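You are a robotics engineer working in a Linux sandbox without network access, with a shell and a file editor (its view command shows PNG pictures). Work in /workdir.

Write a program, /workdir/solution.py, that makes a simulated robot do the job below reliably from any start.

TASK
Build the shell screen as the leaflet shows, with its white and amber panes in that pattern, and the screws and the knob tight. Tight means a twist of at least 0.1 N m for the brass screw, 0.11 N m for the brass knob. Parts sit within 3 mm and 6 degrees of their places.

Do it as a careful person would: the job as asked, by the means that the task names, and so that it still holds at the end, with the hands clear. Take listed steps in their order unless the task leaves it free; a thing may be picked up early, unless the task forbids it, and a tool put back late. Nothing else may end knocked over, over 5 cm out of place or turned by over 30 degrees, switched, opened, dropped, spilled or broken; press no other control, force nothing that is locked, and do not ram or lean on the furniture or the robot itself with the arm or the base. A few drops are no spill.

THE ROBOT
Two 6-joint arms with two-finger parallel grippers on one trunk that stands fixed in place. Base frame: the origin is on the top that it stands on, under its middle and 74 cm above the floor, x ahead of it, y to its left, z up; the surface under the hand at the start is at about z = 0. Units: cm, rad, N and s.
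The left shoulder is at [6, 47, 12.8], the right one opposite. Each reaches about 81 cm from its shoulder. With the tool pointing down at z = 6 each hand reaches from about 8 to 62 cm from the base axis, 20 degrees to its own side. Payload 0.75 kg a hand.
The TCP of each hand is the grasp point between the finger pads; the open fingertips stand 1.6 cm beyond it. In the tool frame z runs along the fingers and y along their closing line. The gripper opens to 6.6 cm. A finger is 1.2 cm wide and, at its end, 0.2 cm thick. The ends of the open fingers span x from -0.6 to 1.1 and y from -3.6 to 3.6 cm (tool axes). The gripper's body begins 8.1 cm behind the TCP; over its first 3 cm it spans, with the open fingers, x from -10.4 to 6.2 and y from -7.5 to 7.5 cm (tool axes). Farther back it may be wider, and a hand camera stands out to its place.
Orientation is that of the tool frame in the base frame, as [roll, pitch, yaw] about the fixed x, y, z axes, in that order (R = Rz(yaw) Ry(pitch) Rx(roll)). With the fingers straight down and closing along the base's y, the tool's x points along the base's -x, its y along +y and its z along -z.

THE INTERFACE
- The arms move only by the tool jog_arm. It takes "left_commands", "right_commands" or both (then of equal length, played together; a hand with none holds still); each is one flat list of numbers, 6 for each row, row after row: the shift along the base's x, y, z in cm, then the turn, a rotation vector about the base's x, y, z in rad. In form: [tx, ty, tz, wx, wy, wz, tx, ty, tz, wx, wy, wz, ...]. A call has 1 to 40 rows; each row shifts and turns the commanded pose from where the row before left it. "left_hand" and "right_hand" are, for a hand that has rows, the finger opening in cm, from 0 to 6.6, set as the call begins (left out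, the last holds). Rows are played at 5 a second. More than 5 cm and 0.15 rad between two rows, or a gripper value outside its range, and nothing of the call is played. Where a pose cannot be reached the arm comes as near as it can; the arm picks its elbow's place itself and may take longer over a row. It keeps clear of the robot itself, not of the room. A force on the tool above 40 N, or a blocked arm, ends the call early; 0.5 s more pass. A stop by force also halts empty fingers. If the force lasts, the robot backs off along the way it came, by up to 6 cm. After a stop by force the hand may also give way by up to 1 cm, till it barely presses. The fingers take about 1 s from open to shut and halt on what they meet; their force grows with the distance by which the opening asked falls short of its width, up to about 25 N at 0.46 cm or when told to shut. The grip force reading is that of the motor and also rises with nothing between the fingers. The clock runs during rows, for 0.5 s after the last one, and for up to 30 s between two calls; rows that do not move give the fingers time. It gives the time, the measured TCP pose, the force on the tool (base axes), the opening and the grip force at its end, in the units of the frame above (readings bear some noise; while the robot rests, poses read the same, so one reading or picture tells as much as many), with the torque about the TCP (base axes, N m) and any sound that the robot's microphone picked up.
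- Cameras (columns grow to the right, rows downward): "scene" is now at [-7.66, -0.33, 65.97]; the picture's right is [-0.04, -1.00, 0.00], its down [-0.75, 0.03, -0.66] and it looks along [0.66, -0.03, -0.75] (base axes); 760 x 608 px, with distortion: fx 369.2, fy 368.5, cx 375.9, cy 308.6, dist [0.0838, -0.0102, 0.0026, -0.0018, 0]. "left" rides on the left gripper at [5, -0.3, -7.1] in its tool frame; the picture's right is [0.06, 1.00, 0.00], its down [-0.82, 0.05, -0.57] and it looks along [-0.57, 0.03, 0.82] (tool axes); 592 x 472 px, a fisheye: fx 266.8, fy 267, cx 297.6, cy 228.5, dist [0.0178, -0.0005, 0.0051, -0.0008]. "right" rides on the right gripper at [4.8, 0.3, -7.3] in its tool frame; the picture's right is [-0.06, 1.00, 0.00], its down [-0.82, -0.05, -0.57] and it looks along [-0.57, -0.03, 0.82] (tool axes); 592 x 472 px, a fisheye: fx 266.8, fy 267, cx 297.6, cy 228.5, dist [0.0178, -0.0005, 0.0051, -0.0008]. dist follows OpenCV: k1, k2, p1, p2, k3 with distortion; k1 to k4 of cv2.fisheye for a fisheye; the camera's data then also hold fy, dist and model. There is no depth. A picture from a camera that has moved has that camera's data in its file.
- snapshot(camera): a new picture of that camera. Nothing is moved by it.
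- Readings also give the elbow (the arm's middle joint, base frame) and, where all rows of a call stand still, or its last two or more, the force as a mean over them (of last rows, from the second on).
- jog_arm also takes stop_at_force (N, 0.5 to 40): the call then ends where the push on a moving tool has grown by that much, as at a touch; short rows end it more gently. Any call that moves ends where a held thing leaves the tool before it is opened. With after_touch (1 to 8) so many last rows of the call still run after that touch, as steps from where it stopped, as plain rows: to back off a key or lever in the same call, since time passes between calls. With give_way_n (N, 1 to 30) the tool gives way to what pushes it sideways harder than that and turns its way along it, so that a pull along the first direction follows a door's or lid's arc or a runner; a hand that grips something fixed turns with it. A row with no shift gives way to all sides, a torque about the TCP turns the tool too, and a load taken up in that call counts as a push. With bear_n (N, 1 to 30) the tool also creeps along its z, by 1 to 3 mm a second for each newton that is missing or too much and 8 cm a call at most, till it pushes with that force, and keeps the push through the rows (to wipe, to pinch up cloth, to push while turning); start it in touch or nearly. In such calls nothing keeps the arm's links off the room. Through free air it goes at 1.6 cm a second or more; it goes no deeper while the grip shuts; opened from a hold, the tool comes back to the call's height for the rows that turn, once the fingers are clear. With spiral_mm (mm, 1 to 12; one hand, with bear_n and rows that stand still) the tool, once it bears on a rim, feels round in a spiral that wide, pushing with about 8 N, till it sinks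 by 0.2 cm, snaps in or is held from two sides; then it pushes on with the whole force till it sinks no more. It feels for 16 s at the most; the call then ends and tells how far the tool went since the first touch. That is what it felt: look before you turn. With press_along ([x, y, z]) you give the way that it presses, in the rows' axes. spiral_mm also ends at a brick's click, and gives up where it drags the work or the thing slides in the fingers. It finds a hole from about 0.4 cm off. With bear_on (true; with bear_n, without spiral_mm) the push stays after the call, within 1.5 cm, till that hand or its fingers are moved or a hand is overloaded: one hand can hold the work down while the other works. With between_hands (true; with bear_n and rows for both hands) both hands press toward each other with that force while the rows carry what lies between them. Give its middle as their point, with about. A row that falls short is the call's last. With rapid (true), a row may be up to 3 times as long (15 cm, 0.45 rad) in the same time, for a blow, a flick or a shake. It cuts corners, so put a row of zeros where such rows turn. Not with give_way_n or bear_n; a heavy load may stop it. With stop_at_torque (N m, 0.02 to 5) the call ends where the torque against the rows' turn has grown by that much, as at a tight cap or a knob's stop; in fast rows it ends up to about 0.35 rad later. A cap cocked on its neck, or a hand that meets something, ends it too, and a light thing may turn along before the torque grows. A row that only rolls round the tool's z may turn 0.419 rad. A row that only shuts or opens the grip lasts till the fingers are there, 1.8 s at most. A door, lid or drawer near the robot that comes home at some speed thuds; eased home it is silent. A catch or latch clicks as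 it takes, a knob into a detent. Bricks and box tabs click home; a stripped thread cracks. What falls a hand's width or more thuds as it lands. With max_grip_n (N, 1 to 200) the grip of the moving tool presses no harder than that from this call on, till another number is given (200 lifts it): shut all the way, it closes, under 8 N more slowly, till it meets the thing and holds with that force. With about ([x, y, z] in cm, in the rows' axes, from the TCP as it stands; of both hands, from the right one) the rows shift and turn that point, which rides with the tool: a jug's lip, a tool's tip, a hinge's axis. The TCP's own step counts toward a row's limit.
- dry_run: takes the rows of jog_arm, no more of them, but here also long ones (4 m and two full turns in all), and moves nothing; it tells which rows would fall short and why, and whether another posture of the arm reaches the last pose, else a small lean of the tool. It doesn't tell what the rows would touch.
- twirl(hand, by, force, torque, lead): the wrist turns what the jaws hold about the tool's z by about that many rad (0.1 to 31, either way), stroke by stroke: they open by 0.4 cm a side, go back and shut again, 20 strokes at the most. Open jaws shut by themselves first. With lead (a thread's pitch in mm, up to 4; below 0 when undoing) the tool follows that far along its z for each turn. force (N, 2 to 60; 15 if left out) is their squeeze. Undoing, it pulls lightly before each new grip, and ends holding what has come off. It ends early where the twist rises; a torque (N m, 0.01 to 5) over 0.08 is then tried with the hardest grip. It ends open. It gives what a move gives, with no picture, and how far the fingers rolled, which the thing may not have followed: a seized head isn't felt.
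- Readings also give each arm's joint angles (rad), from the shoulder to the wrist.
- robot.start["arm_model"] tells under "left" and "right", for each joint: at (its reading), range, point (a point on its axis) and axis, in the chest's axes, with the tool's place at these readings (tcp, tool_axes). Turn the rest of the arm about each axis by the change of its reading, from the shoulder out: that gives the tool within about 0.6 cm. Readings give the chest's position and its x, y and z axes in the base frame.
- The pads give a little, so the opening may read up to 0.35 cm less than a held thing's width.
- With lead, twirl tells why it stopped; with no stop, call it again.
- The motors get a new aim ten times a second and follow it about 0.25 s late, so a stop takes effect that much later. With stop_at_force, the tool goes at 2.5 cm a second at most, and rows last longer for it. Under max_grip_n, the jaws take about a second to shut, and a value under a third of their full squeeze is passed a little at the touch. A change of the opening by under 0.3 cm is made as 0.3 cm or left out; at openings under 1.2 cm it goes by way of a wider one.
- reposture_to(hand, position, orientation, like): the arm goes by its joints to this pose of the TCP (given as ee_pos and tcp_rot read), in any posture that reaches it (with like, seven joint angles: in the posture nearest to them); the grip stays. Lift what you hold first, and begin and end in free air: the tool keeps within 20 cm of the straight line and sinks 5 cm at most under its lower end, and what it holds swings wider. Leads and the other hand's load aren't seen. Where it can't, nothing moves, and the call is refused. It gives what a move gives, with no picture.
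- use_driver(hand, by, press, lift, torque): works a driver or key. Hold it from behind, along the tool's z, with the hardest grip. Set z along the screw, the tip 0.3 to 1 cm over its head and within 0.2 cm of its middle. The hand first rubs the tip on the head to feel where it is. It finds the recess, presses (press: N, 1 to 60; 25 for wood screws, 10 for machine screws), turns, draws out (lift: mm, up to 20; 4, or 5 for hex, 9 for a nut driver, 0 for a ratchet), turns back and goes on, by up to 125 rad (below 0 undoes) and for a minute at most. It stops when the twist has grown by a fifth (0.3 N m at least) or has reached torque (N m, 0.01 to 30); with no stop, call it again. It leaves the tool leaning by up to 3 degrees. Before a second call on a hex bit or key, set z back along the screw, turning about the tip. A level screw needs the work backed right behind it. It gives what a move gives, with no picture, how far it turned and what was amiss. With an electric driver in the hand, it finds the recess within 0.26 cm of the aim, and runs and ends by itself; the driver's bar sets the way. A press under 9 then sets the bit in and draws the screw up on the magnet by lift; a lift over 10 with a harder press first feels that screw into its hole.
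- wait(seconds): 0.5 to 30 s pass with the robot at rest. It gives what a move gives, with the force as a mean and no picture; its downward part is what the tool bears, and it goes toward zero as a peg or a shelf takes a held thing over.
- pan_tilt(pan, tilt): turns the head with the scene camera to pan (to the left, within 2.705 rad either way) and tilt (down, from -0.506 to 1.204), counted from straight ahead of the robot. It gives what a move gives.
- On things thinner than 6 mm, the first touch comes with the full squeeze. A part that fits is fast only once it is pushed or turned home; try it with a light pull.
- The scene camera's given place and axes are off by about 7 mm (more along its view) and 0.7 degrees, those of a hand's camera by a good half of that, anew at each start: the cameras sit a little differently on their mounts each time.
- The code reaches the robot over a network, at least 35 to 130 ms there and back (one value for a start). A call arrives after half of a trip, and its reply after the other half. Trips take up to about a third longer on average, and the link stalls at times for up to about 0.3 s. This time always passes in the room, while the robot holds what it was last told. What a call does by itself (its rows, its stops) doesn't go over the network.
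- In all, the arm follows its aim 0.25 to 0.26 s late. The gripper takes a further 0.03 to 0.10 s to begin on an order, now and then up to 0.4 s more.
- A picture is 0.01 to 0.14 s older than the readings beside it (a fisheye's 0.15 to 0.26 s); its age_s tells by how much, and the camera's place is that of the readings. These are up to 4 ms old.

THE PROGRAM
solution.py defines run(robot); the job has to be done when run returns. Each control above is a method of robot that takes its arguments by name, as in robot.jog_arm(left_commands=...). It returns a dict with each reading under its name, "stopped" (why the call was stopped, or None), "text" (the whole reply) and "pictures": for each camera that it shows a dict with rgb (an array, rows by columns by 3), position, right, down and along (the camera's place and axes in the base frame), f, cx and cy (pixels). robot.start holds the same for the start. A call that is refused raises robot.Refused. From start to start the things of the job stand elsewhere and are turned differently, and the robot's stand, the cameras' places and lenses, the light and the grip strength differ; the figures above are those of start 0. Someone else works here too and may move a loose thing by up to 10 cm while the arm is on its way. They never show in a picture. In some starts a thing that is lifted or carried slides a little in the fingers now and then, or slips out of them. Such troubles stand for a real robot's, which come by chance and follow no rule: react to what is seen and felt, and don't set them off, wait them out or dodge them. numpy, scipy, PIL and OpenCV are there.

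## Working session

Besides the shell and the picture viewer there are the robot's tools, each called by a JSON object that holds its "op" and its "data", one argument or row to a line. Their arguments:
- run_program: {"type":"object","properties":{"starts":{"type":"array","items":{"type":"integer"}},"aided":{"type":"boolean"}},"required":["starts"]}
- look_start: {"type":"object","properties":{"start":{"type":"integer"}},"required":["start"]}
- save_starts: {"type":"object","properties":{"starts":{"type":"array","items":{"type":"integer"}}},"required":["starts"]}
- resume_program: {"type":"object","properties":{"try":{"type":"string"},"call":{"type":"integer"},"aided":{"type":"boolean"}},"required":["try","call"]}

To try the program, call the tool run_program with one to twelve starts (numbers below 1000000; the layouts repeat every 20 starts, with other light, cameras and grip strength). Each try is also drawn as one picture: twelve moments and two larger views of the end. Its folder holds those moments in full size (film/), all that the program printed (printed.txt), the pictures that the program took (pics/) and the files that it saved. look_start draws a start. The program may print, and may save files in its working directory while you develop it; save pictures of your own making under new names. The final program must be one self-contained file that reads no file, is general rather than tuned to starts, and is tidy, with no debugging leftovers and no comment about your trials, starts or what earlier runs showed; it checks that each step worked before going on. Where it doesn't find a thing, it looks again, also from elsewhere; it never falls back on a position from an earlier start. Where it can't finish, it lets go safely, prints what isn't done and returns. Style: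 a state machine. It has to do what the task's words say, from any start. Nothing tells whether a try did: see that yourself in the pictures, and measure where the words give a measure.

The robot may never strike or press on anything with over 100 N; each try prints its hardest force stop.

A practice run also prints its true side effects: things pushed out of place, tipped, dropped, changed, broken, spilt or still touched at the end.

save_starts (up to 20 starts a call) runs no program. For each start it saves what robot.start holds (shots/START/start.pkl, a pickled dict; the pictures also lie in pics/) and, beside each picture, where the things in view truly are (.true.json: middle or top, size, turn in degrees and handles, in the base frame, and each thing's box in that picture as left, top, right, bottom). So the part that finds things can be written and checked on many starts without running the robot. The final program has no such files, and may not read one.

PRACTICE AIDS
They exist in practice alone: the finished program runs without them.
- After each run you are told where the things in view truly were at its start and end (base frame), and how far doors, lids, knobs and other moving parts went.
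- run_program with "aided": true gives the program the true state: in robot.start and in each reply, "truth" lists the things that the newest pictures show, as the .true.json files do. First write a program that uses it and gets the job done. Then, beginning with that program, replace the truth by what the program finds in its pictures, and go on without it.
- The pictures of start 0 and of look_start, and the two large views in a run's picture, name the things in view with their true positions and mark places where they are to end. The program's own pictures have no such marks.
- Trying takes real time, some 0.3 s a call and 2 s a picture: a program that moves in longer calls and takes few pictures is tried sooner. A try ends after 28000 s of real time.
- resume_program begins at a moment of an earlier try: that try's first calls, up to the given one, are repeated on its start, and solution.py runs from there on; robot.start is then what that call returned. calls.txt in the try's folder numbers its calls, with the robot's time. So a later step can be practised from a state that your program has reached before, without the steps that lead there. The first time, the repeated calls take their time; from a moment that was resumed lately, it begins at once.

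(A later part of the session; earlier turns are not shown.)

{"op": "run_program", "data": {
  "starts": [3,7,9],
  "aided": true
}}

```text
start 3: the program ran to its end; ended at 1137 s after 557 calls; force stops 0; side effects: none; picture: runs/053_start3/film.png
truly, at the start (base frame, cm): screen frame middle [32.9, -2.7, 8.4], turned 91.0 degrees; white pane middle [22.3, 29.7, 3.4], turned -87.0 degrees; amber pane middle [34.2, 30.4, 3.4], turned -87.0 degrees; white pane middle [26.2, 29.9, 3.4], turned -87.0 degrees; amber pane middle [38.2, 30.6, 3.4], turned -87.0 degrees; white pane middle [30.2, 30.1, 3.4], turned -87.0 degrees; amber pane middle [42.2, 30.8, 3.4], turned -87.0 degrees; grooved post middle [26.9, 18.9, 8.3], turned -87.0 degrees; grooved post middle [38.9, 19.6, 8.3], turned -87.0 degrees; cross bar middle [34.6, -29.5, 1.2], turned -90.0 degrees; cross bar middle [29.8, -29.2, 1.2], turned -99.0 degrees; cross bar middle [25.0, -28.8, 1.2], turned -92.0 degrees; top rail middle [33.1, -22.6, 1.9], turned -4.0 degrees; brass screw middle [41.6, -36.2, 1.4], turned -94.0 degrees; brass screw middle [41.4, -39.7, 1.4], turned -94.0 degrees; brass knob middle [41.6, -30.0, 1.8], turned -94.0 degrees
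truly, at the end (base frame, cm): screen frame middle [23.4, -3.1, 8.4], turned 163.0 degrees; white pane middle [16.9, -1.1, 6.0], turned 163.0 degrees; amber pane middle [34.2, 30.4, 3.4], turned -87.0 degrees; white pane middle [26.2, 30.0, 3.4], turned -87.0 degrees; amber pane middle [38.2, 30.6, 3.4], turned -87.0 degrees; white pane middle [29.8, -5.0, 6.0], turned 163.0 degrees; amber pane middle [23.3, -3.0, 6.0], turned -17.0 degrees; grooved post middle [20.2, -2.1, 8.9], turned -17.0 degrees; grooved post middle [26.6, -4.0, 8.9], turned -16.0 degrees; cross bar middle [34.6, -29.5, 1.2], turned -90.0 degrees; cross bar middle [15.1, -12.0, 0.6], turned 171.0 degrees; top rail middle [33.1, -22.6, 1.9], turned -4.0 degrees; brass screw middle [41.6, -36.2, 1.4], turned -94.0 degrees; brass screw middle [41.4, -39.7, 1.4], turned -94.0 degrees; brass knob middle [41.6, -30.0, 1.8], turned -94.0 degrees; pane rack middle [32.5, 25.8, 1.2], turned -87.0 degrees
61 
GIVE_UP: the right arm fell short
== #536 t=1103 GIVE_UP step 5 cross bar frame (23.35,-3.13,0.00|0.0,-0.0,-16.2)
   #537 grip (6.6,) w 6.61 force 0.1
   #538 grip (6.6,) w 6.61 force 0.0
   #539 right -> (22.00,-31.00,26.00|0.0,-0.0,34.4) err [-6.45 26.69 -9.16|58.0 14.6 -45.4] F [2.9, 0.4, -1.8] w 6.61 
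GIVE_UP: the right arm fell short
== #539 t=1108 GIVE_UP step 5 cross bar frame (23.35,-3.13,0.00|0.0,-0.0,-16.2)
   #540 grip (6.6,) w 6.61 force 0.0
   #541 grip (6.6,) w 6.61 force 0.1
   #542 right -> (22.00,-31.00,26.00|0.0,-0.0,34.4) err [-6.52 26.73 -8.27|59.2 14.5 -44.3] F [-0.1, 1.9, -0.8] w 6.61 
GIVE_UP: the right arm fell short
== #542 t=1113 GIVE_UP step 5 cross bar frame (23.35,-3.13,0.00|0.0,-0.0,-16.2)
   #543 grip (6.6,) w 6.61 force 0.1
   #544 grip (6.6,) w 6.61 force 0.1
   #545 right -> (22.00,-31.00,26.00|0.0,-0.0,34.4) err [-6.59 26.83 -7.44|60.4 14.5 -43.2] F [-0.3, 0.3, -1.1] w 6.61 
GIVE_UP: the right arm fell short
== #545 t=1118 GIVE_UP step 5 cross bar frame (23.35,-3.13,0.00|0.0,-0.0,-16.2)
   #546 grip (6.6,) w 6.61 force 0.0
   #547 grip (6.6,) w 6.61 force 0.0
   #548 right -> (22.00,-31.00,26.00|0.0,-0.0,34.4) err [-6.68 26.87 -6.38|61.6 15.4 -43.2] F [1.0, 1.3, -0.7] w 6.61 
GIVE_UP: the right arm fell short
== #548 t=1122 GIVE_UP step 5 cross bar frame (23.35,-3.13,0.00|0.0,-0.0,-16.2)
   #549 grip (6.6,) w 6.61 force 0.1
   #550 grip (6.6,) w 6.61 force 0.1
   #551 right -> (22.00,-31.00,26.00|0.0,-0.0,34.4) err [-6.94 27.01 -5.54|62.7 14.8 -41.4] F [0.2, 1.4, -1.6] w 6.61 
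GIVE_UP: the right arm fell short
== #551 t=1127 GIVE_UP step 5 cross bar frame (23.35,-3.13,0.00|0.0,-0.0,-16.2)
   #552 grip (6.6,) w 6.61 force 0.0
   #553 grip (6.6,) w 6.61 force 0.1
   #554 right -> (22.00,-31.00,26.00|0.0,-0.0,34.4) err [-6.98 26.99 -4.81|63.7 15.3 -41.3] F [0.6, 1.6, -0.9] w 6.61 
GIVE_UP: the right arm fell short
== #554 t=1132 GIVE_UP step 5 cross bar frame (23.35,-3.13,0.00|0.0,-0.0,-16.2)
   #555 grip (6.6,) w 6.61 force 0.1
   #556 grip (6.6,) w 6.61 force 0.1
   #557 right -> (22.00,-31.00,26.00|0.0,-0.0,34.4) err [-7.17 27.07 -3.93|64.6 16.8 -42.7] F [3.3, -0.2, -0.9] w 6.61 
GIVE_UP: the right arm fell short
Not done: fit the cross bar, fit the cross bar, fit the cross bar, fit the amber pane, fit the white pane, fit the amber pane, fit the top rail, fit the screw, fit the screw, tighten a screw with the screwdriver, tighten a screw with the screwdriver, put back the screwdriver, fit the knob
calls 557 real 1296

start 7: the program ran to its end; ended at 1406 s after 636 calls; force stops 0; side effects: none; picture: runs/053_start7/film.png
truly, at the start (base frame, cm): screen frame middle [41.2, -2.1, 8.4], turned 105.0 degrees; white pane middle [23.8, 31.6, 3.4], turned -91.0 degrees; amber pane middle [35.8, 31.4, 3.4], turned -91.0 degrees; white pane middle [27.8, 31.5, 3.4], turned -91.0 degrees; amber pane middle [39.8, 31.4, 3.4], turned -91.0 degrees; white pane middle [31.8, 31.5, 3.4], turned -91.0 degrees; amber pane middle [43.8, 31.4, 3.4], turned -91.0 degrees; grooved post middle [27.7, 20.5, 8.3], turned -91.0 degrees; grooved post middle [39.7, 20.4, 8.3], turned -91.0 degrees; cross bar middle [35.2, -30.7, 1.2], turned -83.0 degrees; cross bar middle [30.4, -30.9, 1.2], turned -92.0 degrees; cross bar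 middle [25.6, -31.2, 1.2], turned -85.0 degrees; top rail middle [32.8, -24.0, 1.9], turned 3.0 degrees; brass screw middle [43.0, -36.5, 1.4], turned -87.0 degrees; brass screw middle [43.2, -40.0, 1.4], turned -87.0 degrees; brass knob middle [42.2, -30.3, 1.8], turned -87.0 degrees
truly, at the end (base frame, cm): screen frame middle [23.1, -3.0, 8.4], turned 165.0 degrees; white pane middle [29.5, -4.6, 6.0], turned -15.0 degrees; amber pane middle [35.8, 31.5, 3.4], turned -91.0 degrees; white pane middle [16.6, -1.3, 6.0], turned -15.0 degrees; amber pane middle [23.1, -2.9, 6.0], turned -15.0 degrees; white pane middle [31.8, 31.5, 3.4], turned -91.0 degrees; amber pane middle [34.7, 44.4, 0.1], turned 120.0 degrees; grooved post middle [19.8, -2.1, 8.9], turned -15.0 degrees; grooved post middle [26.3, -3.8, 8.9], turned 166.0 degrees; cross bar middle [24.6, -5.7, 3.8], turned 168.0 degrees; cross bar middle [30.4, -30.9, 1.2], turned -92.0 degrees; cross bar middle [16.7, -1.3, 9.8], turned 165.0 degrees; top rail middle [32.8, -24.0, 1.9], turned 3.0 degrees; brass screw middle [43.0, -36.5, 1.4], turned -87.0 degrees; brass screw middle [43.2, -40.0, 1.4], turned -87.0 degrees; brass knob middle [42.2, -30.3, 1.8], turned -87.0 degrees
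T
   #618 right -> (23.11,-5.65,6.58|40.4,0.2,-14.0) err [0.08 0.17 0.25|0.5 -0.0 0.1] F [0.7, 3.0, -1.1] w 0.0 T
   #619 right -> (22.82,-6.93,6.48|40.9,0.2,-13.8) err [0.04 0.17 0.25|0.7 -0.1 -0.1] F [1.0, 1.3, -1.6] w 0.0 T
   #620 right -> (22.86,-6.77,6.48|41.6,0.4,-14.0) err [0.04 0.13 0.04|0.3 -0.0 0.0] F [1.0, 3.8, -0.5] w 0.0 T
   #621 right -> (22.86,-6.77,6.23|41.6,0.4,-14.0) err [0.09 0.07 0.02|0.3 -0.2 0.0] F [0.3, 1.8, -2.0] w 0.0 T
   #622 right -> (22.86,-6.77,5.98|41.6,0.4,-14.0) err [0.08 0.12 -0.00|0.7 1.6 -1.9] F [1.1, 2.2, -1.2] w 0.0 T
   #623 right -> (22.86,-6.77,5.73|41.6,0.4,-14.0) err [0.10 0.17 0.06|0.4 -0.0 -0.1] F [-0.4, 2.3, -0.6] w 0.0 T
   #624 right -> (22.59,-8.05,5.44|42.0,0.4,-14.1) err [0.09 0.27 0.18|0.8 -0.1 -0.1] F [1.0, 1.9, -0.7] w 0.0 T
   #625 right -> (22.68,-7.78,5.37|42.8,0.5,-14.2) err [0.11 0.11 0.01|0.2 -0.1 -0.1] F [1.0, 0.3, -0.6] w 0.0 T
   #626 right -> (22.68,-7.78,5.12|42.8,0.5,-14.2) err [0.06 0.15 -0.13|0.1 0.1 0.2] F [-0.2, 3.7, -2.7] w 0.0 T
   #627 right -> (22.68,-7.78,4.87|42.8,0.5,-14.2) err [0.18 0.23 0.22|0.6 -0.2 0.1] F [1.0, 3.5, -0.8] w 0.0 T
   #628 right -> (22.49,-9.00,4.74|43.4,0.5,-14.1) err [0.16 0.17 0.33|1.0 -0.4 -0.1] F [0.6, 0.9, 0.5] w 0.0 T
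   #629 right -> (22.65,-8.84,4.82|44.5,0.3,-14.2) err [-0.04 0.16 0.06|0.4 -0.1 0.4] F [-0.6, 0.4, -1.6] w 0.0 T
   #630 right -> (22.65,-8.84,4.57|44.5,0.3,-14.2) err [0.12 0.12 -0.07|0.2 -0.1 0.1] F [0.9, 3.8, -2.8] w 0.0 T
   #631 right -> (22.65,-8.84,4.32|44.5,0.3,-14.2) err [0.17 0.13 0.22|0.4 -0.1 -0.1] F [3.0, 4.1, -1.3] w 0.0 T
   #632 right -> (22.44,-10.17,4.20|44.9,0.3,-14.2) err [0.20 0.22 0.21|0.7 -0.3 0.1] F [1.7, 2.4, -2.5] w 0.0 T
   #633 right -> (22.64,-9.95,8.41|45.6,0.2,-14.1) err [-0.10 0.13 0.19|0.7 -0.3 0.4] F [-1.3, 0.0, 0.4] w 0.0 
DRAG: the cross bar lay where the hand has no room
== #633 t=1395 GIVE_UP step 6 cross bar frame (22.67,-2.85,-0.00|0.0,0.0,-14.3)
   #634 grip (6.6,) w 6.57 force 0.1
   #635 grip (1.5,) w 1.48 force 0.1
   #636 right -> (22.00,-31.00,26.00|0.0,-0.0,34.4) err [-0.00 -0.25 -0.18|-0.1 -0.6 -0.2] F [-0.1, 0.6, -1.4] w 1.48 
== #636 t=1406 FINISH step 6 cross bar frame (22.67,-2.85,-0.00|0.0,0.0,-14.3)
Not done: fit the cross bar, fit the cross bar, fit the amber pane, fit the white pane, fit the amber pane, fit the top rail, fit the screw, fit the screw, tighten a screw with the screwdriver, tighten a screw with the screwdriver, put back the screwdriver, fit the knob
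calls 636 real 1435

start 9: the program ran to its end; ended at 1783 s after 829 calls; force stops 0; side effects: none; picture: runs/053_start9/film.png
truly, at the start (base frame, cm): screen frame middle [37.0, -6.8, 8.4], turned 56.0 degrees; white pane middle [22.3, 25.8, 3.4], turned -90.0 degrees; amber pane middle [34.3, 25.8, 3.4], turned -90.0 degrees; white pane middle [26.3, 25.8, 3.4], turned -90.0 degrees; amber pane middle [38.3, 25.7, 3.4], turned -90.0 degrees; white pane middle [30.3, 25.8, 3.4], turned -90.0 degrees; amber pane middle [42.3, 25.7, 3.4], turned -90.0 degrees; grooved post middle [26.3, 14.8, 8.3], turned -90.0 degrees; grooved post middle [38.3, 14.7, 8.3], turned -90.0 degrees; cross bar middle [34.9, -34.9, 1.2], turned -88.0 degrees; cross bar middle [30.1, -34.7, 1.2], turned -97.0 degrees; cross bar middle [25.3, -34.6, 1.2], turned -90.0 degrees; top rail middle [33.1, -28.0, 1.9], turned -2.0 degrees; brass screw middle [42.3, -41.3, 1.4], turned -92.0 degrees; brass screw middle [42.2, -44.8, 1.4], turned -92.0 degrees; brass knob middle [41.9, -35.0, 1.8], turned -92.0 degrees
truly, at the end (base frame, cm): screen frame middle [24.8, 2.9, 8.4], turned 4.0 degrees; white pane middle [18.2, 2.5, 6.0], turned -86.0 degrees; amber pane middle [34.5, 25.9, 3.4], turned -90.0 degrees; white pane middle [26.5, 25.9, 3.4], turned -90.0 degrees; amber pane middle [6.2, 32.9, 0.1], turned -109.0 degrees; amber pane middle [24.8, 3.0, 6.0], turned 4.0 degrees; grooved post middle [21.5, 2.7, 8.9], turned -176.0 degrees; grooved post middle [28.2, 3.2, 8.9], turned -176.0 degrees; cross bar middle [24.8, 3.0, 9.8], turned -176.0 degrees; cross bar middle [18.2, 2.5, 9.8], turned -176.0 degrees; top rail middle [33.1, -28.0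, 1.9], turned -2.0 degrees; brass screw middle [42.2, -44.8, 1.4], turned -92.0 degrees; brass knob middle [41.9, -35.0, 1.8], turned -92.0 degrees; stubby screwdriver middle [29.2, -42.7, 2.1], turned -2.0 degrees; pane rack middle [32.4, 21.4, 1.2], turned -90.0 degrees; rail tray middle [32.9, -36.0, 0.7], turned -92.0 degrees
[6.2, 32.9, 0.1], -109.0, 90), ([24.8, 3.0, 6.0], 4.0, 0)]
   #816 fit 1 score 1.00 at (4.98,30.17,0.16|-86.9,0.3,-19.0) moved [0.00 -0.37 -0.05|-1.8 0.8 1.0] sd [0.03 0.21 0.02|3.7 0.5 4.2]
   #818 fit 1 score 0.97 at (5.04,30.26,0.16|-87.8,-0.0,-18.9) moved [0.02 -0.00 0.10|-0.9 -0.0 -0.3] sd [0.03 0.11 0.05|1.7 0.4 2.0]
   #820 fit 1 score 0.93 at (5.05,30.28,0.12|-88.0,-0.8,-19.0) moved [-0.00 0.05 0.02|-0.3 0.0 -0.8] sd [0.04 0.10 0.05|1.2 0.4 1.3]
   #820 locate LOCATE spot [ 5.5 32.5  1. ] lie 1 1.46 (5.05,30.28,0.12|-88.0,-0.8,-19.0) truth [([34.5, 25.9, 3.4], -90.0, 4), ([6.2, 32.9, 0.1], -109.0, 90), ([24.8, 3.0, 6.0], 4.0, 0)]
   #821 left -> (5.76,32.56,8.12|0.2,1.6,-109.0) err [0.03 -0.21 0.01|-0.5 0.1 0.2] F [1.4, 0.2, -0.2] w 6.59 
   #821 approach APPROACH ways 2 on_frame False -> True (5.98,33.09,-0.02|0.2,1.6,-109.0) lean [0.00 0.00 0.00|0.0 0.0 0.0]
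   #822 fit 1 score 0.97 at (5.80,32.87,0.25|-0.0,0.5,-108.9) moved [0.26 -0.10 0.28|-0.3 -1.1 0.1] sd [0.02 0.01 0.04|1.1 0.8 0.3]
   #822 fit 1 score 0.39 at (6.21,32.80,0.85|-12.0,-5.7,-110.2) moved [0.17 0.32 0.87|-12.3 -7.2 -2.0] sd [0.05 0.07 0.24|0.7 0.7 0.5]
   #822 best_lie 0 0.97 (5.80,32.87,0.25|-0.0,0.5,-108.9)
   #823 left -> (5.67,32.48,8.40|-0.0,0.5,-108.9) err [-0.06 -0.02 0.13|0.1 -0.2 -0.2] F [0.1, 0.0, -1.0] w 6.59 
   #823 approach APPROACH ways 1 on_frame False -> True (5.80,32.87,0.25|-0.0,0.5,-108.9) lean [0.00 0.00 0.00|0.0 0.0 0.0]
== #823 t=1770 GRASP step 8 amber pane frame (24.09,2.79,0.00|0.0,0.0,3.6)
   #824 left -> (5.68,32.50,5.40|-0.0,0.5,-108.9) err [0.03 -0.13 -0.04|0.1 -0.1 -0.1] F [-0.5, -1.9, 0.0] w 6.59 
   #825 fit 1 score 0.97 at (5.81,32.87,0.24|0.0,0.5,-109.2) moved [-0.00 0.01 -0.01|0.1 0.0 -0.3] sd [0.01 0.01 0.02|0.4 0.3 0.2]
   #826 left -> (5.68,32.52,3.18|0.0,0.5,-109.2) err [-0.01 -0.23 1.31|-0.0 -0.0 0.1] F [0.2, 0.7, 5.3] w 6.59 
GRASP: the left arm fell short
== #826 t=1773 GIVE_UP step 8 amber pane frame (24.09,2.79,0.00|0.0,0.0,3.6)
   #827 grip (6.6,) w 6.59 force 0.1
   #828 grip (6.6,) w 6.47 force 0.0
   #829 left -> (22.00,31.00,26.00|0.0,-0.0,-34.4) err [0.12 0.49 -0.44|0.3 0.9 0.3] F [1.5, 0.9, -2.5] w 6.59 
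== #829 t=1783 FINISH step 8 amber pane frame (24.09,2.79,0.00|0.0,0.0,3.6)
Not done: fit the amber pane, fit the white pane, fit the amber pane, fit the top rail, fit the screw, fit the screw, tighten a screw with the screwdriver, tighten a screw with the screwdriver, put back the screwdriver, fit the knob
calls 829 real 1924
```

```bash
cd /workdir && wc -l src/*.py && ls runs | tail -20
```

```text
   235 src/a_base.py
   333 src/b_vision.py
   348 src/c_arm.py
  1031 src/d_job.py
    83 src/dev.py
    25 src/t_search.py
    24 src/t_tow.py
    38 src/x1.py
    21 src/x10.py
    17 src/x11.py
    14 src/x12.py
    65 src/x13.py
    39 src/x14.py
    62 src/x2.py
    55 src/x3.py
    27 src/x4.py
    96 src/x5.py
     4 src/x6.py
    14 src/x7.py
    14 src/x8.py
    40 src/x9.py
  2585 total
044_start3
045_start0
046_start0
046_start3
047_start3
048_start3
049_start3
050_start1
050_start3
051_start33
051_start34
051_start35
051_start36
051_start37
051_start38
052_start15
052_start19
053_start3
053_start7
053_start9
```

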